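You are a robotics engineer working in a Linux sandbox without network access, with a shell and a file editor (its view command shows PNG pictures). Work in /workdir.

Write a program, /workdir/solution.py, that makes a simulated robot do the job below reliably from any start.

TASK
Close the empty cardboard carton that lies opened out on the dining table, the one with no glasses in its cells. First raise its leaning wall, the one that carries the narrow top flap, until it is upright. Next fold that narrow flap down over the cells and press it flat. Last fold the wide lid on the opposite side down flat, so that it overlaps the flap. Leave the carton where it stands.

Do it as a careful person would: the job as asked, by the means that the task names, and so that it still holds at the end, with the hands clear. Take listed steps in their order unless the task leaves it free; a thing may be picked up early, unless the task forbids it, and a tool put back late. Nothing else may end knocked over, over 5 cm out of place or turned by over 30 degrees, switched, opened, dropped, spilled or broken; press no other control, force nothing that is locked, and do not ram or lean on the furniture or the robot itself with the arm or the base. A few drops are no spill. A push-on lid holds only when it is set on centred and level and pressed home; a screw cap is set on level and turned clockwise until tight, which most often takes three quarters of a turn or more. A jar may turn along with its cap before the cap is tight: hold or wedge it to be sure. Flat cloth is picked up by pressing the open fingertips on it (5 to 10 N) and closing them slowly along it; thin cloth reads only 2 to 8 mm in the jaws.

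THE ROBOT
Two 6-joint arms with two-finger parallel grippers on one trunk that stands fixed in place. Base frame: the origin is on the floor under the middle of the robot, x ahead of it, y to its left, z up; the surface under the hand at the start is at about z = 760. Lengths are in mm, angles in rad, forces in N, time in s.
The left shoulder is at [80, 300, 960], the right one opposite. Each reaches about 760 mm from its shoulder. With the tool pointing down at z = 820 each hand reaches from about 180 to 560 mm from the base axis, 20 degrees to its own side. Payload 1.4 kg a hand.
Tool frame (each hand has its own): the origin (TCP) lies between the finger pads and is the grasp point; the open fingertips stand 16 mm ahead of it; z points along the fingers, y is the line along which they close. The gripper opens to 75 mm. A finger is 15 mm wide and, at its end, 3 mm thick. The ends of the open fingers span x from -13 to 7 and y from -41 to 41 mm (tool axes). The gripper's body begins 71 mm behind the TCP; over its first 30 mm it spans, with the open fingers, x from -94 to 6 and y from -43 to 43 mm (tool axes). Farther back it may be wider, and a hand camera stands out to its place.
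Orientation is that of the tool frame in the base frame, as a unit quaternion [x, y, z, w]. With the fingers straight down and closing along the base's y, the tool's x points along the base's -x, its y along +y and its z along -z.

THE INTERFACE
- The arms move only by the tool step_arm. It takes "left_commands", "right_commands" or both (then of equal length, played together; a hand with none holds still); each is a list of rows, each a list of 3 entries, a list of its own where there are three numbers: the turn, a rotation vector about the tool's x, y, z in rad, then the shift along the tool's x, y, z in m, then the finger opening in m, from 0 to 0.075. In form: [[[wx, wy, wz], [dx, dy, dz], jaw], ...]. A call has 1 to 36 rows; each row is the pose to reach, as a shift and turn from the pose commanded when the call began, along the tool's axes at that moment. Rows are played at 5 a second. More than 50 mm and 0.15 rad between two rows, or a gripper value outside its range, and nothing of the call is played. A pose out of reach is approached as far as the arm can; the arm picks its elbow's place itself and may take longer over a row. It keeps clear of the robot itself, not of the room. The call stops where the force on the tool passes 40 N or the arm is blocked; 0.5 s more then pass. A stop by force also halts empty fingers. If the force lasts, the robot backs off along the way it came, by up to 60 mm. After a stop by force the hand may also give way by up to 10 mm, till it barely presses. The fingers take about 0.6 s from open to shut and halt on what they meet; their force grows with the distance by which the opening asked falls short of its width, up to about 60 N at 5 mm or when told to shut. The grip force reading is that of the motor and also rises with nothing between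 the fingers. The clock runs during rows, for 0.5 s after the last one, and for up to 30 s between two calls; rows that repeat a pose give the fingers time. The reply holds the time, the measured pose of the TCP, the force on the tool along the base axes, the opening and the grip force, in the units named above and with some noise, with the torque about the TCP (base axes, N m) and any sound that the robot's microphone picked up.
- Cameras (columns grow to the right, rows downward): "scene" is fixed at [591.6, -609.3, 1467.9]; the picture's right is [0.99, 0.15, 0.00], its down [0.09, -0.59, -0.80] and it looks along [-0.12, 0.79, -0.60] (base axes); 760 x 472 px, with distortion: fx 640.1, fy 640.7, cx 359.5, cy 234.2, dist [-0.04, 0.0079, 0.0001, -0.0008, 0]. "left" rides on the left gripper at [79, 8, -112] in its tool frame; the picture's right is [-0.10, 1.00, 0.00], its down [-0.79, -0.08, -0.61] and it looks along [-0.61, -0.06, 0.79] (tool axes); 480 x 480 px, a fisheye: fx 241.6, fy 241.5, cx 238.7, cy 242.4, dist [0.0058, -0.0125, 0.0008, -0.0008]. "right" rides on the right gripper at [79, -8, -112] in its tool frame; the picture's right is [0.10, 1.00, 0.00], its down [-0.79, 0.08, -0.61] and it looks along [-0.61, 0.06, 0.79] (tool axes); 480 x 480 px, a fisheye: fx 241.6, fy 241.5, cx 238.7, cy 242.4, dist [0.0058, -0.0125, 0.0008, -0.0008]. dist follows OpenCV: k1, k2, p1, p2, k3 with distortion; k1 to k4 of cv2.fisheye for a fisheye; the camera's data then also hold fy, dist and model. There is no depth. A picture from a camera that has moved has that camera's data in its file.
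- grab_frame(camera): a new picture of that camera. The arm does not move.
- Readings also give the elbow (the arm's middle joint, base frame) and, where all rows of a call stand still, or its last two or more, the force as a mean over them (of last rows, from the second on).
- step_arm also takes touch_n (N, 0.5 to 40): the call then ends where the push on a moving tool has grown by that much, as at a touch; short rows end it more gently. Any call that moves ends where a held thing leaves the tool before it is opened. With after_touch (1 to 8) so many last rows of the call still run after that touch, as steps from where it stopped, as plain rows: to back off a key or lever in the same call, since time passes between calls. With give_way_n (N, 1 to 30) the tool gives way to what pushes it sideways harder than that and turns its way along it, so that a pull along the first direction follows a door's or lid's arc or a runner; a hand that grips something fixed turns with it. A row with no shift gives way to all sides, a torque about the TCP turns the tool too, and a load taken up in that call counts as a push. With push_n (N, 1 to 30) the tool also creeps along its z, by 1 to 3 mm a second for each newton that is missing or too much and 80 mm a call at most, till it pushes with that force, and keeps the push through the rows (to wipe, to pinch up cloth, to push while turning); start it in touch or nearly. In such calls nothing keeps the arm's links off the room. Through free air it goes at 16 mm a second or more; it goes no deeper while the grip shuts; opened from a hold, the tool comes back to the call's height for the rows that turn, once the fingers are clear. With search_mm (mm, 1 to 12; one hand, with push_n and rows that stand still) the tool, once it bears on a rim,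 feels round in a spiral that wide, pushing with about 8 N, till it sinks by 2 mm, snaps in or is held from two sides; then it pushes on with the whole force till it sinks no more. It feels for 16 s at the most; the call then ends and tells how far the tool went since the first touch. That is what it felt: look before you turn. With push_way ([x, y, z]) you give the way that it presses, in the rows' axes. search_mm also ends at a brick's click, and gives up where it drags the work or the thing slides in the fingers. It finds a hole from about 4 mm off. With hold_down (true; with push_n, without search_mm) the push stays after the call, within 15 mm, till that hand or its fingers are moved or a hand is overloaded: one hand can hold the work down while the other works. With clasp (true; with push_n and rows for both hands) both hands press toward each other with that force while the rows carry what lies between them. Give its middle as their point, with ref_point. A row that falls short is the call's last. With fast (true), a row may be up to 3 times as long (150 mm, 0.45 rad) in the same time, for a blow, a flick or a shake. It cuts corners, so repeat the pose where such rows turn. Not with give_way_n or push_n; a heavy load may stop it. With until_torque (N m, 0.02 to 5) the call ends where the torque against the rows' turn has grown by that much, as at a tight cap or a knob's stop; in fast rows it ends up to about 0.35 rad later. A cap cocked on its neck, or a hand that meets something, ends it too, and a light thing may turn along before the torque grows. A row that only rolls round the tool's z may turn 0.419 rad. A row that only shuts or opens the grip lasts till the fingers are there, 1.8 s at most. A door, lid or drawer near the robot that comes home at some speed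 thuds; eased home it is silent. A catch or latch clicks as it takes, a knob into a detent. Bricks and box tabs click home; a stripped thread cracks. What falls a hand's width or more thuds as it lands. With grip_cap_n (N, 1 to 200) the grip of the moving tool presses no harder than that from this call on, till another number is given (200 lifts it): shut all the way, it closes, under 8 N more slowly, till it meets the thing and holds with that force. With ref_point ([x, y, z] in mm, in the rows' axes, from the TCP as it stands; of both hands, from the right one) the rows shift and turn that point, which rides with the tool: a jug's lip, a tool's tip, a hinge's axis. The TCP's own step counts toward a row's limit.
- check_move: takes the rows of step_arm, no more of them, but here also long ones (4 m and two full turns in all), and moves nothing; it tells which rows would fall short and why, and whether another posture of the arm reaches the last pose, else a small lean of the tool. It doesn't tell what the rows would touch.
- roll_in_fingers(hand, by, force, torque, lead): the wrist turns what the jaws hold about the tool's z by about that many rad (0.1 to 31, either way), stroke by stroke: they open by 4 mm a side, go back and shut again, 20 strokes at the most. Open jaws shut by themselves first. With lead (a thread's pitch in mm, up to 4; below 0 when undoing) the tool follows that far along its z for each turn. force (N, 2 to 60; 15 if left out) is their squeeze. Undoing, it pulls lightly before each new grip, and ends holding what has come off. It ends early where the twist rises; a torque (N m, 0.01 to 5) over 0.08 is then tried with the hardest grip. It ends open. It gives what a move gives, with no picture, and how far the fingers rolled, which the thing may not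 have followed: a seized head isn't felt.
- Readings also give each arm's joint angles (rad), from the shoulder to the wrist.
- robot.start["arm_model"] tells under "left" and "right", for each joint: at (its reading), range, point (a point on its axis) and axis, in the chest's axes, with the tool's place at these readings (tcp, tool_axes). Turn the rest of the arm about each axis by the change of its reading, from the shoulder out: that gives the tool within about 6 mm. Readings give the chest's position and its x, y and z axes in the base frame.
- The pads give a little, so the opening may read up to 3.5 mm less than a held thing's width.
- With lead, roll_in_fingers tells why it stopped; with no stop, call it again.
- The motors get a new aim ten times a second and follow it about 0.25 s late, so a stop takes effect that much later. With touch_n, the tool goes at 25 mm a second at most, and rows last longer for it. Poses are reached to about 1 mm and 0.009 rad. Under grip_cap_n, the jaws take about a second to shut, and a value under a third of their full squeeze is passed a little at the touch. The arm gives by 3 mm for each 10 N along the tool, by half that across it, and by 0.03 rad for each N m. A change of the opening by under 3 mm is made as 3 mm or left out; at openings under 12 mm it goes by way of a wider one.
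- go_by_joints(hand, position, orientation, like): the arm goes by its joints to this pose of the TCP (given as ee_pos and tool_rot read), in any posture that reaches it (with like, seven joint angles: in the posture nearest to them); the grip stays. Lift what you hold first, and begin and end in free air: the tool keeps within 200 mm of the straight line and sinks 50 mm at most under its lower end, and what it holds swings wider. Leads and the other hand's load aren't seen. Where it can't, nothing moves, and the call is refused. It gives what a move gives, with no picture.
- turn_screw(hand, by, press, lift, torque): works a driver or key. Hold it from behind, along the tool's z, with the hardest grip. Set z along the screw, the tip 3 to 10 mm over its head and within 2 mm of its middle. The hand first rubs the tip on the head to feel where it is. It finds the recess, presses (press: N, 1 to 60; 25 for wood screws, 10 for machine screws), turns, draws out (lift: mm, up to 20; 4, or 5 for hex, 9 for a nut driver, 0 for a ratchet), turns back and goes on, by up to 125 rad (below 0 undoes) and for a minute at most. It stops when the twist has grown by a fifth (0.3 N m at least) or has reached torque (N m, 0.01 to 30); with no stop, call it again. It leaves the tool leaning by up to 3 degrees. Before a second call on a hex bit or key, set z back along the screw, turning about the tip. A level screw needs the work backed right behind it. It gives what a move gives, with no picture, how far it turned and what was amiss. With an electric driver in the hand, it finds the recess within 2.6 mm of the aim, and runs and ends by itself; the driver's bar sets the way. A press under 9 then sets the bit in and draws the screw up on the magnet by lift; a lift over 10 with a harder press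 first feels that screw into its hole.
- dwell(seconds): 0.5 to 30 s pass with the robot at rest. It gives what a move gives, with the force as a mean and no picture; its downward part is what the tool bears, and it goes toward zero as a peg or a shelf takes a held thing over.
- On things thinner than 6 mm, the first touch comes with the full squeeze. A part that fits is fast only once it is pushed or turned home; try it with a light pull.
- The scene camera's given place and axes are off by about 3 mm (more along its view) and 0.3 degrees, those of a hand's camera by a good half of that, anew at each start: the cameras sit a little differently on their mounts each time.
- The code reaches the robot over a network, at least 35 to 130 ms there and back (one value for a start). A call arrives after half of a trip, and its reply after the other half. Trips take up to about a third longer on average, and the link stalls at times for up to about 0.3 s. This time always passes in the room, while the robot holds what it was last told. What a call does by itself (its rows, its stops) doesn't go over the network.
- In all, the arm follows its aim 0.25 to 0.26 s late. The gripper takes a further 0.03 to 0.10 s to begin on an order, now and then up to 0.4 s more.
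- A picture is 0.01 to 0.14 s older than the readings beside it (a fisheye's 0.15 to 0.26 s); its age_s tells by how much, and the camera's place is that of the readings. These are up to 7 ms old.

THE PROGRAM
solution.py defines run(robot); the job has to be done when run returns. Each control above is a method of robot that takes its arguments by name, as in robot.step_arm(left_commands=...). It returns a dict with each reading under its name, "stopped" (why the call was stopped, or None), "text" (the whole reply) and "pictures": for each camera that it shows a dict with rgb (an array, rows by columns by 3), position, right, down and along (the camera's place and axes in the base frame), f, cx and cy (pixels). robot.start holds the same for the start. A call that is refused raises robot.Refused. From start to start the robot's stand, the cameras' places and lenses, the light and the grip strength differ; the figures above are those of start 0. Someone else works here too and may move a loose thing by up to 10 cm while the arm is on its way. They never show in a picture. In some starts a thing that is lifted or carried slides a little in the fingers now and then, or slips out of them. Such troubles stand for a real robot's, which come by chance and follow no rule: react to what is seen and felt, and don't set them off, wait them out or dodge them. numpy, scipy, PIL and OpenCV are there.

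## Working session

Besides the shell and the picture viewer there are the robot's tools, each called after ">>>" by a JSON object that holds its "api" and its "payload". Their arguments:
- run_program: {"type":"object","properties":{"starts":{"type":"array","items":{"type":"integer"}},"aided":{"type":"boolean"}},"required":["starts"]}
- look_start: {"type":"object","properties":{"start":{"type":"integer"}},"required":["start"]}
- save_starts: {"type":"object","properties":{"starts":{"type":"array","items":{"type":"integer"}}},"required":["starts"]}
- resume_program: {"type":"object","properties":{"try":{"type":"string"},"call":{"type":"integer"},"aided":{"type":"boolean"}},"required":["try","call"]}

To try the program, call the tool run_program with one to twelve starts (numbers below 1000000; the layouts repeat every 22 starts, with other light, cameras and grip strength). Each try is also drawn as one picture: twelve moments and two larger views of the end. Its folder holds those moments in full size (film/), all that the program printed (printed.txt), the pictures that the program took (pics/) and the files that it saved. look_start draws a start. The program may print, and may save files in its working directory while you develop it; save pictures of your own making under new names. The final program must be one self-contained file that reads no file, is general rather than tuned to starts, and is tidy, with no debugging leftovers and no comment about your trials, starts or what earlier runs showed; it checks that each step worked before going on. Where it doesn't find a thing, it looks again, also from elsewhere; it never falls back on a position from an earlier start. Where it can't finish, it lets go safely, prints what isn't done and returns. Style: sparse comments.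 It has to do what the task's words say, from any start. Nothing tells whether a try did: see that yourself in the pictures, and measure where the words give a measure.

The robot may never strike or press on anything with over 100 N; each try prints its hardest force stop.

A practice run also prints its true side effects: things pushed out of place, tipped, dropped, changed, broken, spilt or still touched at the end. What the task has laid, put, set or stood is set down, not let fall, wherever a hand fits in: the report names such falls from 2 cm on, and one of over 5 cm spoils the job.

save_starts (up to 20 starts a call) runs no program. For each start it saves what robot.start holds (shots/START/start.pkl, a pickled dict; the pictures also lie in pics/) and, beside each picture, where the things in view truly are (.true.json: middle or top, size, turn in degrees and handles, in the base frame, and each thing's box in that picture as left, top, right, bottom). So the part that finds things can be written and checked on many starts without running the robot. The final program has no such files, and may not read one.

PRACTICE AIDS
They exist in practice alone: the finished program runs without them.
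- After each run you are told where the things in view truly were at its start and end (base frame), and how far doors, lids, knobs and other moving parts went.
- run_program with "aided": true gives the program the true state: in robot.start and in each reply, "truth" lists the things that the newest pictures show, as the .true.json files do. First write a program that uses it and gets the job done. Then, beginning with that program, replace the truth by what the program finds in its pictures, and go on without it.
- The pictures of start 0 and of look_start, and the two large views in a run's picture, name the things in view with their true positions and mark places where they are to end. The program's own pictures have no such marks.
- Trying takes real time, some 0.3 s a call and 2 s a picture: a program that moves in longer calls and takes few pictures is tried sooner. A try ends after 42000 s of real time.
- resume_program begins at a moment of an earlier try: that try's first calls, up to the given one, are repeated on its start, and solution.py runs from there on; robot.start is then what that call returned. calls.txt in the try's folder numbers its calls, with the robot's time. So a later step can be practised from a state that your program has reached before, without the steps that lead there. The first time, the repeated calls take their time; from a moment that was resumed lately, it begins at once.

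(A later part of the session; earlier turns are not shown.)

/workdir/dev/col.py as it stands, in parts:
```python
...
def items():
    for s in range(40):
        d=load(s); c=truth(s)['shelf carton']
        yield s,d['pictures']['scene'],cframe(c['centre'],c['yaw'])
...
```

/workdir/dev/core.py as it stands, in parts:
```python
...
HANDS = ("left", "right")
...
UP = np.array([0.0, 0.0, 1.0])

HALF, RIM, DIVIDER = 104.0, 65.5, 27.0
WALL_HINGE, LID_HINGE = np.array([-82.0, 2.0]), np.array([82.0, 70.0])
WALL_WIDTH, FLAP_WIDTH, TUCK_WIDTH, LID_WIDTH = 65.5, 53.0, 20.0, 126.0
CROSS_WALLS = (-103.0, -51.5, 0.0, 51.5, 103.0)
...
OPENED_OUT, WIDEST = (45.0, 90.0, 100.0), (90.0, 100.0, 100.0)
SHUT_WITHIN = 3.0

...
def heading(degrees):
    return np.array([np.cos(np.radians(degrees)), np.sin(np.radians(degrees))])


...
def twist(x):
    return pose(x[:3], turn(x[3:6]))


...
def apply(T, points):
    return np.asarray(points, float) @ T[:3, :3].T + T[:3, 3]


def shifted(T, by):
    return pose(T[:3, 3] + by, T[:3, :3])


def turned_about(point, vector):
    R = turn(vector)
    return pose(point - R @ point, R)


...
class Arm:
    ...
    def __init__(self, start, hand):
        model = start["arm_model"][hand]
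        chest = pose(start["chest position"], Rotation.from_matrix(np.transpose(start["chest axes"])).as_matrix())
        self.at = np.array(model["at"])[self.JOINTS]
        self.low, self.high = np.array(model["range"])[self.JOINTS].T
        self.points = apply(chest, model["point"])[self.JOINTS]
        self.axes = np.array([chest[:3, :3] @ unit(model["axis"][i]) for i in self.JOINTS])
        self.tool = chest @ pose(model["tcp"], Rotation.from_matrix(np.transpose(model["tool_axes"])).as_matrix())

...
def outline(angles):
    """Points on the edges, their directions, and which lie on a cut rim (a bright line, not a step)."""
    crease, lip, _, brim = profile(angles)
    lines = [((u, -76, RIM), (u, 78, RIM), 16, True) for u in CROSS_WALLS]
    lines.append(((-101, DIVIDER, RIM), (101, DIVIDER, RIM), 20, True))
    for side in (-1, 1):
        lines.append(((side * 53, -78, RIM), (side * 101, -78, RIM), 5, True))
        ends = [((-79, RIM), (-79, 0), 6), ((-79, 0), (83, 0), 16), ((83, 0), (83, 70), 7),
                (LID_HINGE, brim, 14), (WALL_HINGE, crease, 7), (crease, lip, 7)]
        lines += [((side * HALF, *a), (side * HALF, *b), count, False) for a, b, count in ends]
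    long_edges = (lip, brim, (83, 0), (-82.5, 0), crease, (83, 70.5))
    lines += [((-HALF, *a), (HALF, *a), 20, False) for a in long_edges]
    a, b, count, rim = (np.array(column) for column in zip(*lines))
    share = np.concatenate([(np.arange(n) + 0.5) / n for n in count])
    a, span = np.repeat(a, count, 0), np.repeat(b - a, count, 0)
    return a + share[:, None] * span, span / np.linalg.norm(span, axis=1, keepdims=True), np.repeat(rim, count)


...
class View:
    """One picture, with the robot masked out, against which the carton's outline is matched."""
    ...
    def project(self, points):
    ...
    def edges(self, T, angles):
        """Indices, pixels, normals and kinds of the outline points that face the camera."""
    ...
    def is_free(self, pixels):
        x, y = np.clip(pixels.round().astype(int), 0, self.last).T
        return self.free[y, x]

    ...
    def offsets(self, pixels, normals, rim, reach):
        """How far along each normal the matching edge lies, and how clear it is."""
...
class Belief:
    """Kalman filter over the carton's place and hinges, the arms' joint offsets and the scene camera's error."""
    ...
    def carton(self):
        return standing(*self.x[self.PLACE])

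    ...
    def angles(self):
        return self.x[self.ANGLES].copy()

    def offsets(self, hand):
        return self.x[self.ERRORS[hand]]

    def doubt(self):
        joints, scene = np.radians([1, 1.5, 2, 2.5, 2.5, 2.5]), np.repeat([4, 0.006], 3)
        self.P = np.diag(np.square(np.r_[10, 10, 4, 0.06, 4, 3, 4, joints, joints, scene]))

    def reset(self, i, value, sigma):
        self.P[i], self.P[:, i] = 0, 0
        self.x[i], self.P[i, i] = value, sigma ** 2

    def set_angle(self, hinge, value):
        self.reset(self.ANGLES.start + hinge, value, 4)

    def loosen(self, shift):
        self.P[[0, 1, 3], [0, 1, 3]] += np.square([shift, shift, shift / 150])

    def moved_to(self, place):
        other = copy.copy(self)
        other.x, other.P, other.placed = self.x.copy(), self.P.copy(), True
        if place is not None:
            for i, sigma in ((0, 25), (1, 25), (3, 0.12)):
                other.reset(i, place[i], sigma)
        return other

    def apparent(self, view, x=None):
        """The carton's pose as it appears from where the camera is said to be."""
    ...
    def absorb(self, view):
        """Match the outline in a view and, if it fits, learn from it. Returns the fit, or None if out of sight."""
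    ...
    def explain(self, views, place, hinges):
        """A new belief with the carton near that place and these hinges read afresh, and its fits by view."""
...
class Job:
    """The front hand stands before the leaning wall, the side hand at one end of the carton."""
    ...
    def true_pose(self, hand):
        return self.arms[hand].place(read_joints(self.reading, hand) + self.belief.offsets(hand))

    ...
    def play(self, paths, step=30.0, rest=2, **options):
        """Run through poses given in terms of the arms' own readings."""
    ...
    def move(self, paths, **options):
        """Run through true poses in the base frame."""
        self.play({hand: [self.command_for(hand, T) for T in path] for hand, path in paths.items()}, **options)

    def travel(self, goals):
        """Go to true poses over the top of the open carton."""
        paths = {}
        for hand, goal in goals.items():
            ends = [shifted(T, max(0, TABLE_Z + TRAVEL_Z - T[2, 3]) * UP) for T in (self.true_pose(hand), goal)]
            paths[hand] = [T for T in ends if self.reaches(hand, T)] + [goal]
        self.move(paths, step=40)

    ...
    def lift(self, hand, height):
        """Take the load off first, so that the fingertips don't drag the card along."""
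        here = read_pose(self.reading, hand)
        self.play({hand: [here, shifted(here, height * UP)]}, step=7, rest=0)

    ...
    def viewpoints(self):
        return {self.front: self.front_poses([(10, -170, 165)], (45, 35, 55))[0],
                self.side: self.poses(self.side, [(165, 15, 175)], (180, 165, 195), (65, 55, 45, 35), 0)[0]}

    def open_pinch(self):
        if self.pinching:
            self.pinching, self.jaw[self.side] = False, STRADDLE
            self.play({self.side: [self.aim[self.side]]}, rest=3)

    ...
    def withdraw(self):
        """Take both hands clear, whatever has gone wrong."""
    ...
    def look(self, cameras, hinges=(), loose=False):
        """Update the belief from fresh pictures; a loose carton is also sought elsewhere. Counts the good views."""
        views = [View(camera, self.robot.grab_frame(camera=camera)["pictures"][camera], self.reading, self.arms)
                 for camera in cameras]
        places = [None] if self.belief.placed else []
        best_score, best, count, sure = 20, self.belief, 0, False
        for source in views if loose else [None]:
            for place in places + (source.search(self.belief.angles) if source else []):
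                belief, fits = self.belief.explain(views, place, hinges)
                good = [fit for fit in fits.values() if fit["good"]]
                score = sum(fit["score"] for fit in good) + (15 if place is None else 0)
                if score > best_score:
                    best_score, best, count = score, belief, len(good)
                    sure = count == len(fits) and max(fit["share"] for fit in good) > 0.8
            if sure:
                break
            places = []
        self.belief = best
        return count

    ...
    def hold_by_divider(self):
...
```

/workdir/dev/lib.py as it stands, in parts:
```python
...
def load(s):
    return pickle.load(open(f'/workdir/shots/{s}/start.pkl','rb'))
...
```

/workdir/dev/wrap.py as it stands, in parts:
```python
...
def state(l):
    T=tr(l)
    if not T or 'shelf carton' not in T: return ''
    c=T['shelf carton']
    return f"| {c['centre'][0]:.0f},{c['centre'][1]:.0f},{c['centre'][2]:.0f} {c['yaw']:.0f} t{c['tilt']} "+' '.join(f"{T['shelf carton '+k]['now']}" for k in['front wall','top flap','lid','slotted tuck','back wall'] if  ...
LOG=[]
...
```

```bash
cd /workdir/dev && for f in 912_302 133_-368; do echo == $f; grep -E 'LOOK|TROUBLE' rec/$f.txt | cut -c1-150; done; echo; for f in 1045_128 877_-457 1000_63 884_307 175_597 900_108 781_-566 971_327 998_-52 750_-370; do grep -E 'LOOK' rec/$f.txt | tail -4 | sed -E 's/.*measure (. of .).*(\[.*\]) \|.*/\1 \2/' | tr '\n' ' '; echo; done
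```

```text
== 912_302
  LOOK find 1 of 1 [598.4   9.3 760. ] -134.8 [46.1 90.4 99.9] | 594,14,793 -135 t0 45.2 90.0 100.0 0.0 0.0
  LOOK survey 3 of 3 [595.4   8.7 759.7] -134.9 [ 45.3  90.8 100.1] | 594,14,793 -135 t0 45.2 90.0 100.0 0.0 0.0
  LOOK hold_by_divider 3 of 3 [595.    8.1 759.3] -134.9 [ 45.2  91.3 100. ] | 594,14,793 -135 t0 45.2 90.0 100.0 0.0 0.0
  LOOK hold_by_divider 2 of 2 [594.2   8.  759.2] -135.1 [ 45.1  91.5 100. ] | 594,14,793 -135 t0 45.2 90.0 100.0 0.0 0.0
  LOOK measure 3 of 3 [593.   11.3 759.2] -134.9 [ 44.9  91.9 100. ] | 593,18,793 -135 t0 45.5 90.0 100.0 0.0 0.1
  LOOK measure 3 of 3 [592.7  11.6 759.2] -135.0 [ -0.5  91.9 100. ] | 593,18,793 -135 t0 0.2 90.2 100.1 0.0 0.1
  LOOK measure 3 of 3 [593.4  11.2 758.9] -135.1 [ -2.7   3.5 100.1] | 593,17,793 -135 t0 -0.0 -0.0 100.3 0.1 0.2
  LOOK measure 3 of 3 [594.   11.2 758.8] -135.1 [ -2.9   3.8 100.1] | 593,17,793 -135 t0 -0.0 -0.0 100.4 0.1 0.3
  LOOK measure 3 of 3 [594.4  11.  758.7] -135.1 [ -2.9   3.6 100.2] | 594,17,793 -135 t0 -0.0 -0.0 100.5 0.1 0.4
TROUBLE the card doesn't stay where it is folded
  LOOK find 1 of 1 [594.5  10.9 758.7] -135.1 [ -3.3   4.  101. ] | 594,17,793 -135 t0 -0.0 -0.0 100.5 0.1 0.4
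  LOOK survey 3 of 3 [594.1   9.9 758.6] -135.1 [ -3.1   4.4 101. ] | 594,17,793 -135 t0 -0.0 -0.0 100.5 0.1 0.4
  LOOK hold_by_divider 3 of 3 [593.6  10.5 757.8] -135.1 [ -2.9   4.5 101. ] | 594,17,793 -135 t0 -0.0 -0.0 100.5 0.1 0.4
  LOOK hold_by_divider 2 of 2 [593.2  10.7 757.5] -135.1 [ -3.    4.5 101.1] | 594,17,793 -135 t0 -0.0 -0.0 100.5 0.1 0.4
  LOOK measure 3 of 3 [591.4  13.4 757.2] -135.6 [ -3.    4.5 101.2] | 592,20,793 -135 t0 0.0 -0.0 100.5 0.1 0.3
  LOOK measure 3 of 3 [591.7  13.3 757. ] -135.5 [ -2.8   3.8 101.2] | 592,20,793 -135 t0 -0.0 -0.0 100.6 0.1 0.4
  LOOK measure 3 of 3 [592.2  13.1 757. ] -135.5 [ -2.9   3.8 101.2] | 592,19,793 -135 t0 -0.0 -0.0 100.8 0.1 0.5
  LOOK measure 3 of 3 [592.4  13.  756.9] -135.5 [ -2.9   3.9 101.3] | 592,19,793 -135 t0 -0.0 -0.0 100.9 0.1 0.6
TROUBLE the card doesn't stay where it is folded
  LOOK find 1 of 1 [592.1  12.7 756.9] -135.4 [ -3.2   4.3 101.8] | 592,19,793 -135 t0 -0.0 -0.0 100.9 0.1 0.6
  LOOK survey 3 of 3 [592.1  12.2 756.4] -135.4 [ -2.8   5.  101.8] | 592,19,793 -135 t0 -0.0 -0.0 100.9 0.1 0.6
  LOOK hold_by_divider 3 of 3 [592.1  12.5 756.1] -135.4 [ -2.7   4.8 101.8] | 592,19,793 -135 t0 -0.0 -0.0 100.9 0.1 0.6
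  LOOK hold_by_divider 2 of 2 [591.9  12.7 755.8] -135.4 [ -2.8   4.8 101.8] | 592,19,793 -135 t0 -0.0 -0.0 100.9 0.1 0.6
  LOOK measure 3 of 3 [590.4  15.2 755.5] -135.9 [ -2.8   4.8 101.9] | 590,21,793 -136 t0 -0.0 -0.0 101.0 0.1 0.6
  LOOK measure 3 of 3 [590.5  15.3 755.3] -135.8 [ -2.9   4.  102. ] | 590,21,793 -136 t0 -0.0 -0.0 101.1 0.1 0.7
  LOOK measure 3 of 3 [590.7  15.1 755.3] -135.7 [ -2.8   3.8 102. ] | 590,21,793 -135 t0 -0.0 -0.0 101.2 0.1 0.8
  LOOK measure 3 of 3 [590.9  15.1 755.3] -135.7 [ -2.8   3.6 102.1] | 590,22,793 -135 t0 -0.0 -0.0 101.3 0.1 0.9
TROUBLE the card doesn't stay where it is folded
  LOOK find 1 of 1 [590.8  14.8 755.3] -135.7 [ -3.1   4.  102.8] | 590,22,793 -135 t0 -0.0 -0.0 101.3 0.1 0.9
  LOOK survey 3 of 3 [590.8  14.7 754.9] -135.7 [ -2.8   4.9 102.8] | 590,22,793 -135 t0 -0.0 -0.0 101.3 0.1 0.9
  LOOK hold_by_divider 3 of 3 [590.5  14.7 754.4] -135.7 [ -2.7   4.8 102.9] | 590,22,793 -135 t0 -0.0 -0.0 101.3 0.1 0.9
  LOOK hold_by_divider 2 of 2 [590.   14.8 754.3] -135.7 [ -2.8   4.8 102.9] | 590,22,793 -135 t0 -0.0 -0.0 101.3 0.1 0.9
  LOOK measure 3 of 3 [588.4  17.3 754. ] -136.0 [ -2.8   4.8 103. ] | 588,24,793 -136 t0 0.0 -0.0 101.4 0.1 0.9
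  LOOK measure 3 of 3 [588.8  17.1 753.9] -136.0 [ -2.8   4.  103. ] | 589,23,793 -136 t0 -0.0 -0.0 101.5 0.1 1.0
  LOOK measure 3 of 3 [589.4  16.6 753.9] -136.0 [ -2.7   3.9 103.1] | 589,23,793 -136 t0 -0.0 -0.0 101.6 0.1 1.1
  LOOK measure 3 of 3 [589.7  16.4 753.9] -136.0 [ -2.7   3.8 103.1] | 589,23,793 -136 t0 -0.0 -0.0 101.7 0.1 1.2
TROUBLE the card doesn't stay where it is folded
  LOOK find 1 of 1 [589.7  16.2 753.9] -136.0 [ -3.1   4.  103.8] | 589,23,793 -136 t0 -0.0 -0.0 101.8 0.1 1.2
  LOOK survey 3 of 3 [589.8  16.  753.6] -136.0 [ -2.8   5.1 103.8] | 589,23,793 -136 t0 -0.0 -0.0 101.8 0.1 1.2
  LOOK hold_by_divider 3 of 3 [589.6  16.2 753.1] -136.0 [ -2.7   4.9 103.9] | 589,23,793 -136 t0 -0.0 -0.0 101.8 0.1 1.2
  LOOK hold_by_divider 2 of 2 [589.3  16.2 753.1] -136.1 [ -2.8   4.8 103.8] | 589,23,793 -136 t0 -0.0 -0.0 101.8 0.1 1.2
  LOOK measure 3 of 3 [587.4  18.4 753. ] -136.3 [ -2.8   4.8 103.9] | 587,25,793 -136 t0 0.0 -0.0 101.8 0.1 1.2
  LOOK measure 3 of 3 [587.5  18.3 752.9] -136.3 [ -2.7   3.7 103.9] | 587,25,793 -136 t0 -0.0 -0.0 101.9 0.1 1.3
  LOOK measure 3 of 3 [587.9  18.  752.9] -136.2 [ -2.5   3.5 103.9] | 587,25,793 -136 t0 -0.0 -0.0 102.0 0.1 1.4
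  LOOK measure 3 of 3 [588.3  17.8 752.7] -136.3 [ -1.7   1.8 104. ] | 588,25,793 -136 t0 -0.0 -0.0 102.2 0.1 1.5
  LOOK measure 3 of 3 [587.8  16.1 753.3] -136.2 [ -1.8   2.4 104.1] | 588,24,793 -136 t0 0.0 -0.0 102.3 0.1 1.7
  LOOK measure 3 of 3 [587.7  15.9 753.5] -136.2 [ 1.3  2.2 -0.2] | 588,24,793 -136 t0 -0.0 -0.0 -0.0 0.1 -0.0
== 133_-368
  LOOK find 1 of 1 [523.7 -59.3 758.8] -135.1 [ 45.   90.9 100.6] | 523,-57,793 -135 t0 45.2 90.0 100.0 0.0 0.0
  LOOK survey 3 of 3 [527.8 -59.3 759.8] -135.1 [ 44.4  91.3 100.4] | 523,-57,793 -135 t0 45.2 90.0 100.0 0.0 0.0
  LOOK hold_by_divider 3 of 3 [529.8 -58.7 759. ] -135.1 [ 44.3  92.1 100.5] | 523,-57,793 -135 t0 45.2 90.0 100.0 0.0 0.0
  LOOK hold_by_divider 2 of 2 [530.7 -58.1 758.3] -135.1 [ 44.1  92.5 100.5] | 523,-57,793 -135 t0 45.2 90.0 100.0 0.0 0.0
  LOOK measure 3 of 3 [529.3 -55.2 758. ] -135.3 [ 44.   92.8 100.6] | 521,-54,793 -135 t0 45.8 90.0 99.9 0.0 0.0
  LOOK measure 3 of 3 [529.1 -56.  757.8] -135.1 [ -1.6  93.  100.5] | 521,-54,793 -135 t0 -0.0 90.0 100.0 0.0 0.1
  LOOK measure 3 of 3 [529.8 -56.8 757.5] -135.0 [ -3.    3.5 100.5] | 522,-55,793 -135 t0 -0.0 -0.0 100.1 0.1 0.2
  LOOK measure 3 of 3 [530.5 -57.5 757.4] -135.0 [ -3.    3.4 100.5] | 522,-55,793 -135 t0 -0.0 -0.0 100.2 0.1 0.3
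  LOOK measure 3 of 3 [530.8 -57.9 757.4] -135.0 [ -3.    3.3 100.6] | 522,-55,793 -135 t0 -0.0 -0.0 100.3 0.1 0.3
TROUBLE the card doesn't stay where it is folded
  LOOK find 1 of 1 [530.1 -58.4 757.7] -134.8 [ -2.1   3.  101.8] | 522,-55,793 -135 t0 -0.0 -0.0 100.4 0.1 0.4
  LOOK survey 3 of 3 [529.6 -58.  757.2] -134.9 [ -1.8   3.9 101.7] | 522,-55,793 -135 t0 -0.0 -0.0 100.4 0.1 0.4
  LOOK hold_by_divider 3 of 3 [531.  -57.5 757.1] -135.0 [ -1.7   3.4 101.7] | 522,-55,793 -135 t0 -0.0 -0.0 100.4 0.1 0.4
  LOOK hold_by_divider 2 of 2 [531.6 -57.2 756.9] -135.0 [ -1.7   3.2 101.7] | 522,-55,793 -135 t0 -0.0 -0.0 100.4 0.1 0.4
  LOOK measure 3 of 3 [530.7 -54.9 756.7] -135.3 [ -1.7   3.2 101.8] | 520,-54,793 -136 t0 0.0 -0.0 100.4 0.1 0.4
  LOOK measure 3 of 3 [530.7 -55.3 756.4] -135.2 [ -3.5   1.3 101.8] | 521,-54,793 -136 t0 -0.0 -0.0 100.5 0.1 0.5
  LOOK measure 3 of 3 [530.3 -55.8 756.5] -135.5 [ -3.3   1.8 101.7] | 521,-54,793 -136 t0 -0.0 -0.0 100.6 0.1 0.5
  LOOK measure 3 of 3 [529.3 -56.9 755.8] -135.5 [-0.6  1.8 -0.5] | 521,-54,793 -136 t0 0.1 -0.0 -0.0 0.1 -0.0

3 of 3 [-0.  91.9 99.6] 3 of 3 [-0.8  0.4 99.6] 3 of 3 [-1.1  1.2 99.7] 3 of 3 [ 1.5  1.1 -0.3] 
3 of 3 [ 0.2 91.6 98.8] 3 of 3 [ 0.1 -0.8 98.9] 3 of 3 [ 0.1 -1.  99. ] 3 of 3 [ 1.1 -1.  -0.5] 
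3 of 3 [-0.7 92.6 99.4] 3 of 3 [-0.8  0.4 99.5] 3 of 3 [-0.9  0.5 99.6] 3 of 3 [ 1.1  0.4 -0.5] 
3 of 3 [ -1.1  93.  100.1] 3 of 3 [ -2.6   2.8 100.1] 3 of 3 [ -2.7   3.2 100.1] 3 of 3 [ 0.9  3.1 -0.2] 
3 of 3 [ -1.1  92.4 100.5] 3 of 3 [ -0.5   0.3 100.5] 3 of 3 [ -0.6   0.6 100.5] 3 of 3 [2.  0.5 0.7] 
3 of 3 [ -1.   93.1 100.3] 3 of 3 [ -2.3   2.6 100.4] 3 of 3 [ -2.4   2.7 100.4] 3 of 3 [ 1.   2.6 -0.4] 
3 of 3 [-0.4 91.6 99.5] 3 of 3 [ 0.4 -0.2 99.5] 3 of 3 [ 0.4 -0.9 99.6] 3 of 3 [ 0.8 -0.9 -0.5] 
3 of 3 [ -0.4  92.5 100.4] 3 of 3 [  0.3  -0.  100.4] 3 of 3 [  0.4  -0.2 100.4] 3 of 3 [ 1.5 -0.2 -0.2] 
3 of 3 [ 0.  91.1 99.3] 3 of 3 [-0.6 -0.5 99.4] 3 of 3 [-0.7 -0.4 99.4] 2 of 3 [ 0.5 -0.4 -0.6] 
3 of 3 [-0.2 91.1 99.2] 3 of 3 [-0.6 -0.2 99.3] 3 of 3 [-0.6 -0.4 99.4] 3 of 3 [ 0.7 -0.4 -0.5] 
```

```bash
cd /workdir/dev && cat > replay.py <<'E'
import pickle,sys,numpy as np,cv2,core,wrap
np.set_printoptions(precision=1,suppress=True,linewidth=200)
def looks(name):
    """groups of (truth angles, reading, {cam:pic})"""
    start,calls=pickle.load(open(f'rec/{name}.pkl','rb')); reading=start; out=[]; cur=None
    for n,k,r in calls:
        if n=='grab_frame':
            if cur is None or k['camera'] in cur[2]:
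                T=wrap.tr(r) or wrap.tr(reading); cur=[T,reading,{}]; out.append(cur)
            cur[2][k['camera']]=r['pictures'][k['camera']]
        else: reading=r; cur=None
    return start,out
def tang(T,prev):
    return np.array([T['shelf carton '+k]['now'] if T and 'shelf carton '+k in T else p for k,p in zip(('front wall','top flap','lid'),prev)],float)
def fitted(name,upto=None):
    start,L=looks(name); arms={h:core.Arm(start,h) for h in core.HANDS}; b=core.Belief(arms); ang=np.array(core.OPENED_OUT); out=[]
    c=wrap.tr(start)['shelf carton']; b=b.moved_to([*c['centre'][:2],760,np.radians(c['yaw'])])
    for T,reading,pics in L[:upto]:
        ang=tang(T,ang); b.loosen(3)
        for cam,p in pics.items():
            for h in range(3): b.reset(4+h,ang[h],0.01)
            v=core.View(cam,p,reading,arms); Tp=b.apparent(v); f=b.absorb(v)
            if f and f['good']: out.append((v,Tp@core.twist(f['x']),ang+f['x'][6:],ang.copy()))
    return out
def draw(v,T,ang,k=4):
    idx,px,n,rim=v.edges(T,ang); fr=v.is_free(px)
    lo=np.maximum(px[fr].min(0)-12,0).astype(int); hi=np.minimum(px[fr].max(0)+12,v.last).astype(int)
    im=v.picture['rgb'][lo[1]:hi[1],lo[0]:hi[0],::-1].astype(np.float32); im=np.clip(im*200/np.percentile(im,97),0,255).astype(np.uint8)
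    im=cv2.resize(im,None,fx=k,fy=k,interpolation=cv2.INTER_CUBIC)
    for p in px[fr]: cv2.circle(im,tuple(((p-lo+0.5)*k).astype(int).tolist()),2,(0,255,0),-1)
    return im
def sheet(ims,path,w=1500):
    rows=[];row=[]
    for im in ims:
        if row and sum(i.shape[1] for i in row)+im.shape[1]>w: rows.append(row); row=[]
        row.append(im)
    rows.append(row); R=[]
    for row in rows:
        h=max(i.shape[0] for i in row); r=np.hstack([np.pad(i,((0,h-i.shape[0]),(0,0),(0,0))) for i in row]); R.append(r)
    W=max(r.shape[1] for r in R); cv2.imwrite(path,np.vstack([np.pad(r,((0,0),(0,W-r.shape[1]),(0,0))) for r in R]))
E
python - <<'E'
from replay import *
F=fitted('912_302',7)
sheet([draw(v,T,a,3 if v.camera!='scene' else 3) for v,T,_,a in F[-3:]],'/workdir/v/a.png',1600)
start,L=looks('912_302')
for t in L[6][0].values():
    if 'shelf' in t['name']: print({k:v for k,v in t.items() if k not in('box',)})
E
```

```text
{'name': 'shelf carton front wall', 'centre': [535.0, 75.0, 795.0], 'handles': [[535.0, 75.0, 824.0]], 'moves': 'turns', 'axis': [-0.71, -0.71, 0.0], 'pivot': [535.0, 75.0, 762.0], 'now': -0.0, 'shut_open': [0.0, 90.0]}
{'name': 'shelf carton top flap', 'centre': [554.0, 56.0, 828.0], 'handles': [[572.0, 39.0, 828.0]], 'moves': 'turns', 'axis': [-0.71, -0.71, 0.0], 'pivot': [535.0, 75.0, 828.0], 'now': -0.0, 'shut_open': [0.0, 100.0]}
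{'name': 'shelf carton lid', 'centre': [659.0, -48.0, 892.0], 'handles': [[667.0, -56.0, 951.0]], 'moves': 'turns', 'axis': [0.71, 0.71, 0.0], 'pivot': [651.0, -40.0, 830.0], 'now': 100.3, 'shut_open': [0.0, 100.0]}
{'name': 'shelf carton', 'centre': [593.0, 17.0, 793.0], 'size': [208.0, 164.0, 66.0], 'yaw': -135.0, 'tilt': 0, 'foot_top_z': [760.0, 825.0]}
{'name': 'shelf carton slotted tuck', 'centre': [573.0, 38.0, 818.0], 'moves': 'turns', 'axis': [0.71, 0.71, 0.0], 'pivot': [573.0, 38.0, 828.0], 'now': 0.1, 'shut_open': [0.0, 80.0]}
{'name': 'shelf carton back wall', 'centre': [651.0, -40.0, 796.0], 'handles': [[651.0, -40.0, 826.0]], 'moves': 'turns', 'axis': [0.71, 0.71, 0.0], 'pivot': [651.0, -40.0, 762.0], 'now': 0.2, 'shut_open': [0.0, 90.0]}
```

View /workdir/v/a.png

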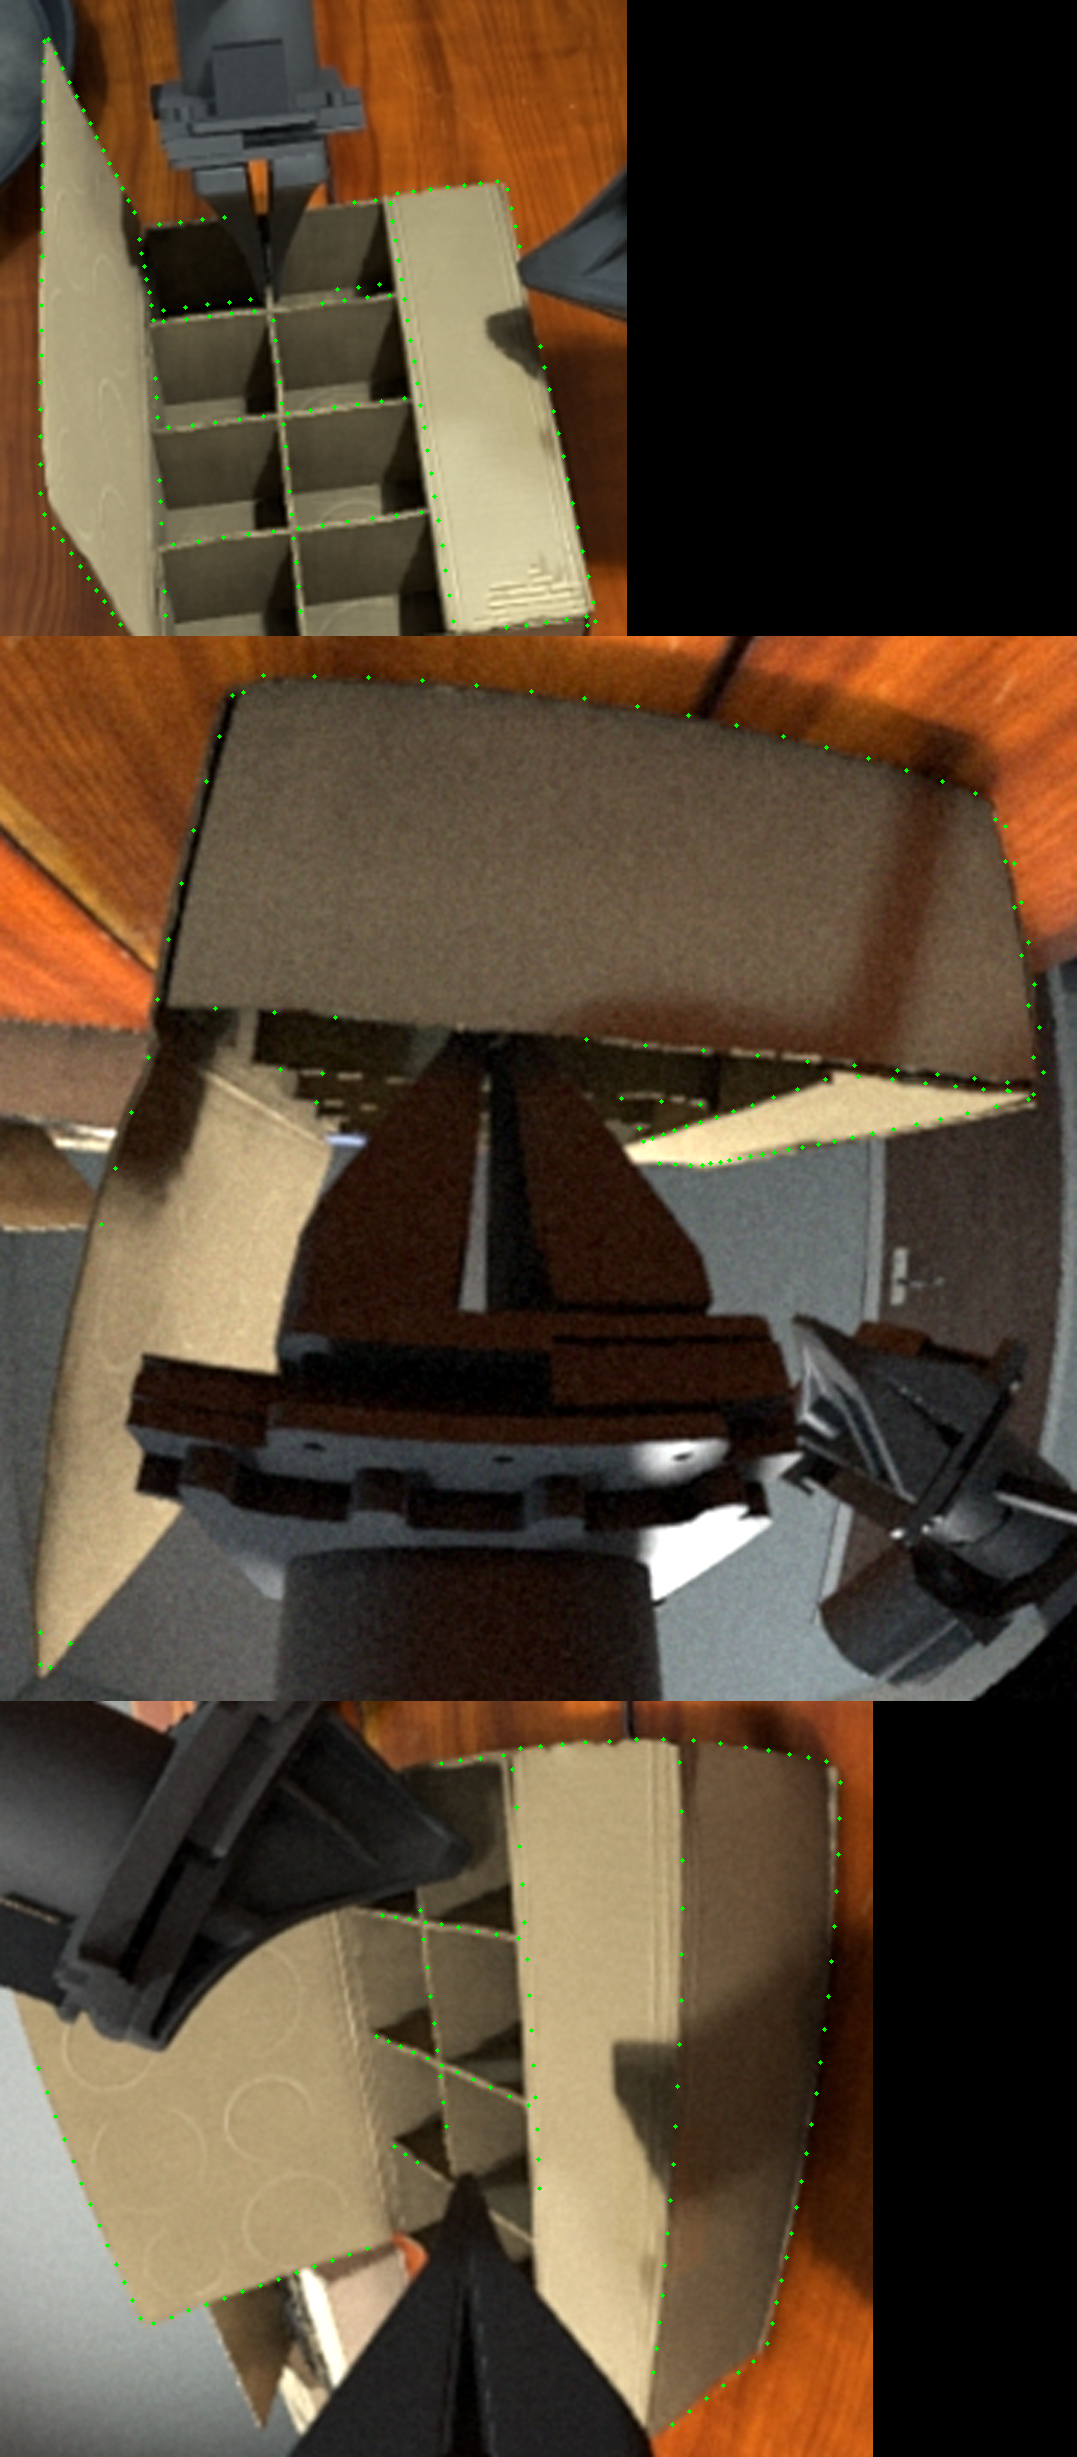

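```bash
cd /workdir/dev && ls rec/*.pkl | wc -l && cat > ba.py <<'E'
from replay import *
import glob,os
from multiprocessing import Pool
names=['591_-609','926_93','893_-481','912_302','1045_128','877_-457','1000_63','884_307','175_597','900_108','781_-566','971_327','998_-52','133_-368','750_-370']
def job(name):
    start,L=looks(name); n=len(L)
    F=fitted(name,None if n<11 else 7); out=[]
    for v,T,af,a in F:
        idx,px,nr,rim=v.edges(T,af); k=v.is_free(px); idx,px,nr,rim=idx[k],px[k],nr[k],rim[k]
        off,cl=v.offsets(px,nr,rim,4)
        P=core.outline(af)[0][idx]
        Jp=np.array([((v.project(core.apply(T,P+e*0.1))-px)*nr).sum(1)/0.1 for e in np.eye(3)]).T
        out.append(dict(cam=v.camera,a=a,af=af,idx=idx,off=off,cl=cl,Jp=Jp,P=P,name=name))
    return out
if __name__=='__main__':
    with Pool(2) as p: R=sum(p.map(job,names),[])
    pickle.dump(R,open('ba.pkl','wb')); print(len(R))
E
OMP_NUM_THREADS=1 python ba.py
cat > ba2.py <<'E'
import pickle,numpy as np
from core import heading
np.set_printoptions(precision=2,suppress=True,linewidth=200)
R=pickle.load(open('ba.pkl','rb'))
P0=dict(u0=-103,u1=-51.5,u2=0,u3=51.5,u4=103,div=27,rim=65.5,rimend=65.5,rimdiv=65.5,hend=104,hwall=104,hflap=104,hlid=104,hback=104,
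 lipl=53,lipo=0,crl=65.5,cro=0,brl=126,bro=0,bcv=83,bcz=70.5,fv=-82.5,fz=0,bv=83,bz=0,ez=0,ef=-79,eb=83,fso=0,lso=0,wso=0,tab=-78)
def outline(p,a):
    w,f,l=a; WH=np.array([-82,2.]); LH=np.array([82,70.])
    cr=WH+65.5*heading(90+w); lip=cr+53*heading(w+f); br=LH+126*heading(180-l)
    fo,wo,lo=heading(w+f+90),heading(180+w),heading(90-l)
    L=[((p['u%d'%i],-76,z),(p['u%d'%i],78,z),16) for i in range(5) for z in [p['rimend'] if i in(0,4) else p['rim']]]
    L.append(((-101,p['div'],p['rimdiv']),(101,p['div'],p['rimdiv']),20))
    for s in(-1,1):
        L.append(((s*53,p['tab'],65.5),(s*101,p['tab'],65.5),5))
        for h,a_,b,n in [(p['hend'],(p['ef'],65.5),(p['ef'],0),6),(p['hend'],(-79,p['ez']),(83,p['ez']),16),(p['hback'],(p['eb'],0),(p['eb'],70),7),(p['hlid'],LH+lo*p['lso'],br+lo*p['lso'],14),(p['hwall'],WH+wo*p['wso'],cr+wo*p['wso'],7),(p['hflap'],cr+fo*p['fso'],lip+fo*p['fso'],7)]:
            L.append(((s*h,*a_),(s*h,*b),n))
    for q in (cr+p['lipl']*heading(w+f)+p['lipo']*fo, LH+p['brl']*heading(180-l)+p['bro']*lo,(p['bv'],p['bz']),(p['fv'],p['fz']),WH+p['crl']*heading(90+w)+p['cro']*wo,(p['bcv'],p['bcz'])):
        L.append(((-104,*q),(104,*q),20))
    return np.vstack([np.array(a)+((np.arange(n)+.5)/n)[:,None]*(np.array(b)-np.array(a)) for a,b,n in L])
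K=list(P0)
def solve(R,x0=None):
    data=[]
    for r in R:
        base=outline(P0,r['a'])[r['idx']]
        A=np.array([((outline({**P0,k:P0[k]+1},r['a'])[r['idx']]-base)*r['Jp']).sum(1) for k in K]).T
        B=np.c_[r['Jp'],np.cross(r['P'],r['Jp'])]
        y=r['off']+((r['P']-base)*r['Jp']).sum(1)
        data.append([A,B,y,r['cl'],np.zeros(6)])
    x=np.zeros(len(K)); pr=np.diag(1/np.square([3,3,3,.03,.03,.03]))
    for sc in(2,1.5,1,1,1,.8,.8,.8,.8):
        H=np.eye(len(K))*3; g=np.zeros(len(K)); W=[]
        for A,B,y,cl,b in data:
            w=cl/(1+((y-A@x-B@b)/sc)**2)**2; W.append(w)
            Hb=np.linalg.inv(B.T@(w[:,None]*B)+pr); AB=A.T@(w[:,None]*B)
            H+=A.T@(w[:,None]*A)-AB@Hb@AB.T; g+=A.T@(w*y)-AB@Hb@(B.T@(w*y))
        x=np.linalg.solve(H,g)
        for d,w in zip(data,W):
            A,B,y=d[:3]; d[4]=np.linalg.solve(B.T@(w[:,None]*B)+pr,B.T@(w*(y-A@x)))
    return x,np.sqrt(np.diag(np.linalg.inv(H)))
S={'all':R,'open':[r for r in R if r['a'][1]>45],'flap':[r for r in R if r['a'][1]<45 and r['a'][2]>45],'shut':[r for r in R if r['a'][2]<45]}
X={k:solve(v) for k,v in S.items()}
print(' '*14,*[f'{k:>14}' for k in X])
for i,k in enumerate(K): print(f'{k:7}{P0[k]:7}',*[f'{P0[k]+x[i]:8.1f}±{s[i]:4.2f} ' for x,s in X.values()])
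E
python ba2.py
```

```text
15
346
                          all           open           flap           shut
u0        -103   -104.1±0.07    -103.8±0.08    -103.6±0.16    -102.9±0.53 
u1       -51.5    -52.0±0.06     -51.7±0.07     -51.9±0.13     -51.5±0.58 
u2           0     -0.6±0.05      -0.5±0.06      -0.6±0.11       0.0±0.58 
u3        51.5     51.1±0.05      51.0±0.06      51.2±0.10      51.5±0.58 
u4         103    103.0±0.05     102.9±0.07     103.2±0.11     104.8±0.43 
div         27     26.3±0.06      27.2±0.11      26.7±0.18      27.0±0.58 
rim       65.5     65.4±0.05      65.4±0.07      64.9±0.18      65.5±0.58 
rimend    65.5     65.6±0.05      65.8±0.07      64.5±0.18      63.8±0.44 
rimdiv    65.5     64.8±0.07      64.0±0.12      64.4±0.18      65.5±0.58 
hend       104    103.9±0.05     103.6±0.06     103.8±0.13     103.8±0.22 
hwall      104    104.0±0.06     104.0±0.07     104.0±0.12     103.1±0.19 
hflap      104    104.0±0.05     103.9±0.06     104.0±0.10     103.8±0.15 
hlid       104    103.8±0.05     103.7±0.06     103.6±0.09     103.8±0.13 
hback      104    103.7±0.07     103.6±0.08     103.8±0.13     103.6±0.22 
lipl        53     55.2±0.05      54.2±0.09      55.8±0.18      53.0±0.58 
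lipo         0      1.5±0.05       0.9±0.11       1.0±0.18      -0.0±0.58 
crl       65.5     67.2±0.08      65.5±0.58      66.8±0.19      67.1±0.32 
cro          0      1.4±0.07       0.0±0.58       1.3±0.19       0.6±0.24 
brl        126    126.2±0.09     125.7±0.13     125.6±0.23     126.2±0.24 
bro          0      0.1±0.09       1.3±0.15       1.2±0.23      -0.5±0.29 
bcv         83     83.2±0.16      83.0±0.58      83.0±0.58      83.8±0.25 
bcz       70.5     71.2±0.25      70.5±0.58      70.5±0.58      70.9±0.33 
fv       -82.5    -83.5±0.09     -81.9±0.15     -83.4±0.21     -82.9±0.31 
fz           0      1.3±0.11       0.8±0.14       0.9±0.27       0.2±0.39 
bv          83     82.1±0.10      82.9±0.14      83.1±0.22      83.2±0.28 
bz           0     -0.6±0.17      -1.2±0.22      -0.1±0.32       0.1±0.40 
ez           0      0.5±0.07       0.5±0.10       0.3±0.22      -0.0±0.39 
ef         -79    -80.1±0.08     -79.0±0.13     -79.5±0.24     -79.1±0.29 
eb          83     81.9±0.08      82.7±0.13      82.4±0.19      82.7±0.28 
fso          0     -0.5±0.07      -2.3±0.13      -0.0±0.19       0.0±0.30 
lso          0     -1.0±0.07      -0.4±0.13      -0.3±0.19      -0.1±0.26 
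wso          0     -1.0±0.08      -2.1±0.12      -1.3±0.23      -0.7±0.28 
tab        -78    -79.7±0.08     -78.7±0.12     -78.0±0.58     -78.0±0.58 
```

```bash
cd /workdir/dev && python - <<'E'
s=open('core.py').read()
s=s.replace("WALL_WIDTH, FLAP_WIDTH, TUCK_WIDTH, LID_WIDTH = 65.5, 53.0, 20.0, 126.0","WALL_WIDTH, FLAP_WIDTH, TUCK_WIDTH, LID_WIDTH = 65.5, 54.0, 20.0, 126.0")
s=s.replace("HALF, RIM, DIVIDER = 104.0, 65.5, 27.0","HALF, RIM, DIVIDER, CARD = 104.0, 65.5, 27.0, 2.6")
s=s.replace("""    long_edges = (lip, brim, (83, 0), (-82.5, 0), crease, (83, 70.5))
""","""    corner = CARD / np.sqrt(2)
    long_edges = (lip + corner * heading(angles[WALL] + angles[FLAP] + 45), brim, (83, 0), (-83, 0.5),
                  crease + corner * heading(angles[WALL] + 135), (83.3, 71))
""")
open('core.py','w').write(s)
E
cat > ev.py <<'E'
from replay import *
from multiprocessing import Pool
from ba import names
def job(name):
    start,L=looks(name); arms={h:core.Arm(start,h) for h in core.HANDS}; b=core.Belief(arms); ang=np.array(core.OPENED_OUT); out=[]
    c=wrap.tr(start)['shelf carton']; b=b.moved_to([*c['centre'][:2],760,np.radians(c['yaw'])])
    for i,(T,reading,pics) in enumerate(L):
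        new=tang(T,ang); ch=[h for h in range(3) if abs(new[h]-ang[h])>10]; ang=new
        if len(L)>11 and 7<=i<len(L)-2: continue
        if i>3: b.loosen(3)
        for h in ch: b.set_angle(h,0)
        if ch and 0 not in ch: b.set_angle(0,b.angles[0])
        b,f=b.explain([core.View(cam,p,reading,arms) for cam,p in pics.items()],None,sorted({0,*ch}) if ch else [])
        if ch or i==1: out.append(np.r_[b.angles-ang,b.x[2]-760,min(x['share'] for x in f.values())*100])
    return out
if __name__=='__main__':
    with Pool(2) as p:
        R=p.map(job,sys.argv[1:] or names)
    for r in R: print(*r)
    R=np.array(R); print('mean',*R.mean(0)); print('sd  ',*R.std(0))
E
OMP_NUM_THREADS=1 python ev.py
```

```text
[-1.1  0.  -0.9 -1.1 90.2] [-0.4  1.5 -0.8 -2.4 73.6] [-0.3  0.5 -0.9 -2.6 76.9] [ 0.1  0.5 -0.2 -3.  73.7]
[-1.   0.8  1.  -0.8 85.8] [-0.8  2.   1.  -2.2 66.6] [-0.5  0.7  0.9 -2.4 75.4] [ 0.3  0.7 -0.1 -2.2 77.7]
[-0.6  0.2 -0.6 -1.4 90.9] [-0.7  1.1 -0.7 -3.1 62.5] [-0.5  0.4 -0.7 -3.2 81.2] [-0.   0.5 -0.1 -3.4 76.7]
[-1.6  0.7  0.1 -0.9 89.3] [-0.8  1.4  0.2 -2.4 63.6] [-0.8  0.6  0.  -2.8 75.2] [ 0.1  0.8 -0.2 -2.7 65.2]
[-1.2  1.1 -0.7  0.2 91.4] [-1.1  2.6 -0.7 -1.3 75. ] [ 0.1 -0.  -0.8 -1.4 78.3] [ 0.1 -0.1 -0.2 -1.7 71.3]
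[-0.2  0.4 -1.2 -1.1 90.6] [-0.5  1.4 -1.2 -2.7 69.3] [-0.1  0.3 -1.2 -2.6 79. ] [-0.1  0.3 -0.2 -2.5 76.6]
[-1.6  0.8  0.4 -2.3 90.5] [-0.8  1.7  0.3 -3.4 74.4] [-0.3  0.6  0.1 -3.6 81. ] [ 0.1  0.6 -0.1 -3.7 72.8]
[-1.7  0.7  0.1 -1.4 88.7] [-0.8  1.8  0.2 -2.  74.3] [-0.5  0.8  0.1 -2.2 80.5] [-0.2  0.7 -0.1 -2.4 74.2]
[-0.2  0.8  0.3 -0.9 88.5] [-0.5  2.   0.4 -1.2 69.8] [-0.6  0.4  0.3 -1.1 78.7] [ 0.8  0.3  1.1 -1.2 71.9]
[-1.5  0.6  0.6 -1.2 89. ] [-0.9  2.1  0.6 -3.6 70.7] [-0.3  0.2  0.5 -3.8 80.9] [ 0.1  0.1 -0.2 -3.6 70.4]
[-0.9  0.4 -0.4 -0.3 91.5] [-1.1  1.7 -0.7 -2.5 68. ] [-0.1  0.3 -0.8 -2.5 82.7] [-0.2  0.2 -0.2 -2.8 77.1]
[-1.3  1.1  0.4 -0.6 85.5] [-0.9  2.   0.4 -2.2 60.6] [-0.5  0.6  0.3 -2.4 75. ] [ 0.1  0.5 -0.  -2.7 65.4]
[-0.8 -0.  -0.4 -1.5 92.3] [-0.4  0.8 -0.4 -3.1 67.7] [-0.3  0.4 -0.5 -3.2 76.5] [ 0.1  0.4 -0.2 -3.3 70.8]
[-1.5  0.1  0.4 -1.2 82.6] [-1.   1.7  0.7 -3.3 76.1] [-0.9  1.1  0.6 -3.7 83.8] [-0.4  0.9 -0.4 -4.4 71.5]
[-0.6 -0.1 -0.7  0.3 85.8] [-0.6  0.3 -0.7 -0.2 67.4] [-0.6  1.1 -0.7 -0.5 83.1] [-0.4  0.8 -0.2 -0.9 76.8]
mean [-1.1  0.5 -0.1 -1.  88.8] [-0.8  1.6 -0.1 -2.4 69.3] [-0.4  0.5 -0.2 -2.5 79.2] [ 0.   0.5 -0.1 -2.7 72.8]
sd   [0.5 0.4 0.6 0.6 2.7] [0.2 0.5 0.6 0.9 4.6] [0.2 0.3 0.6 0.9 2.9] [0.3 0.3 0.3 0.9 3.8]
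```

```bash
cd /workdir/dev && sed -i 's/^SHUT_WITHIN = 3.0/SHUT_WITHIN = 4.0/; s/np.r_\[10, 10, 4, 0.06,/np.r_[10, 10, 2, 0.06,/' core.py && cat > reach.py <<'E'
import pickle,numpy as np,core,sys,traceback
from multiprocessing import Pool
start,_=pickle.load(open('rec/591_-609.pkl','rb'))
class R:
    start=start
    class Refused(Exception): pass
def test(a):
    x,y,yaw=a
    j=core.Job(R()); j.belief=j.belief.moved_to([x,y,760,np.radians(yaw)])
    before=j.belief.carton
    sh={h:core.apply(np.linalg.inv(before),arm.points[0]) for h,arm in j.arms.items()}
    j.front,j.side=sorted(core.HANDS,key=lambda h:sh[h][1]); j.end=1 if sh[j.side][0]>sh[j.front][0] else -1
    for n in('play','move','settle','press','lift','check_pinch','measure','travel'): setattr(j,n,lambda *a,**k:None)
    j.look=lambda *a,**k:3
    out=''
    for c,f,after in(('V',j.viewpoints,None),('P',j.hold_by_divider,None),('W',j.raise_wall,0),('F',j.fold_flap,1),('L',j.fold_lid,2),('H',j.push_wall_home,None)):
        try: f()
        except core.Trouble as e: out+=c if 'left' in str(e) else c.lower()
        if after is not None: j.belief.set_angle(after,0)
    return out
if __name__=='__main__':
    xs=range(420,701,40); ys=range(120,-161,-40)
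    with Pool(2) as p:
        for yaw in map(int,sys.argv[1:]):
            print('yaw',yaw,*[f'{x:6}' for x in xs])
            r=p.map(test,[(x,y,yaw) for y in ys for x in xs])
            for i,y in enumerate(ys): print(f'{y:8}',*[f'{c or ".":>6}' for c in r[i*len(xs):(i+1)*len(xs)]])
E
OMP_NUM_THREADS=1 python reach.py -135 -155 -115
```

```text
yaw -135    420    460    500    540    580    620    660    700
     120      .      .      .      .      .      .      .     pl
      80      .      .      .      .      .      .      .      l
      40      .      .      .      .      .      .      .      .
       0      .      .      .      .      .      .      .      .
     -40      .      .      .      .      .      .      .      .
     -80      .      .      .      .      .      .      .      .
    -120      .      .      .      .      .      .      .      .
    -160      .      .      .      .      .      .      .      .
yaw -155    420    460    500    540    580    620    660    700
     120      .      .      .      .      .      .      .      p
      80      .      .      .      .      .      .      .      .
      40      .      .      .      .      .      .      .      .
       0      .      .      .      .      .      .      .      .
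     -40      .      .      .      .      .      .      .      .
     -80      .      .      .      .      .      .      .      .
    -120      .      .      .      .      .      .      .      .
    -160      .      .      .      .      .      .      .      .
yaw -115    420    460    500    540    580    620    660    700
     120      W      .      .      .      .      l     pl    plh
      80      W      W      .      .      .      l     pl    plh
      40      W      .      .      .      .      l     pl     pl
       0      W      .      .      .      .      .      l     pl
     -40      .      .      .      .      .      .      l     pl
     -80      .      .      .      .      .      .      l     pl
    -120      .      .      .      .      .      l      l     pl
    -160      .      .      .      .      .      l      l     pl
```

```bash
cd /workdir/dev && cat > moved.py <<'E'
"""dev harness: drag the carton away with the robot, then run the program with a stale idea of its place"""
import sys; sys.path.insert(0,'/workdir/dev')
import numpy as np, core, wrap
from core import *
def main(r):
    rng=np.random.default_rng(int(abs(r.start['pictures']['scene']['position'][0])*10)+SEED)
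    j=Job(r); home=dict(j.aim); j.find(); j.survey(); old=j.belief.x[:4].copy(); j.hold_by_divider()
    d=np.r_[heading(rng.uniform(0,360))*rng.uniform(75,100),0]; yaw=np.radians(rng.uniform(-15,15)); mode=int(rng.integers(2))
    c=j.belief.carton[:3,3]; A=j.aim[j.side]
    j.move({j.front:[shifted(j.true_pose(j.front),np.array([-30,60,80]))]})
    j.play({j.side:[shifted(turned_about(c,yaw*UP)@A,d)]},step=6)
    j.open_pinch(); j.lift(j.side,70); j.withdraw()
    j.jaw={h:0.075 for h in HANDS}; j.play({h:[j.rest[h]] for h in HANDS},rest=4)
    msg=f'MOVED {d[:2]} {np.degrees(yaw):.0f} mode {mode} {wrap.state(j.reading)}'; wrap.log(msg); print(msg)
    init,find,survey=Job.__init__,Job.find,Job.survey
    def i(s,robot): init(s,robot); s.aim,s.reading=dict(j.aim),j.reading
    def f(s):
        Job.find=find; find(s)
        if mode==0: s.belief.x[[0,1,3]]=old[[0,1,3]]
    def v(s):
        Job.survey=survey; survey(s)
        if mode==1: s.belief.x[[0,1,3]]=old[[0,1,3]]; s.travel(s.viewpoints())
    Job.__init__,Job.find,Job.survey=i,f,v
    core.run(r)
SEED=0
def run(robot): wrap.run(robot,main)
E
cat > /workdir/solution.py <<'E'
import sys; sys.path.insert(0,'/workdir/dev')
from moved import run
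E
```

```text
(no output)
```

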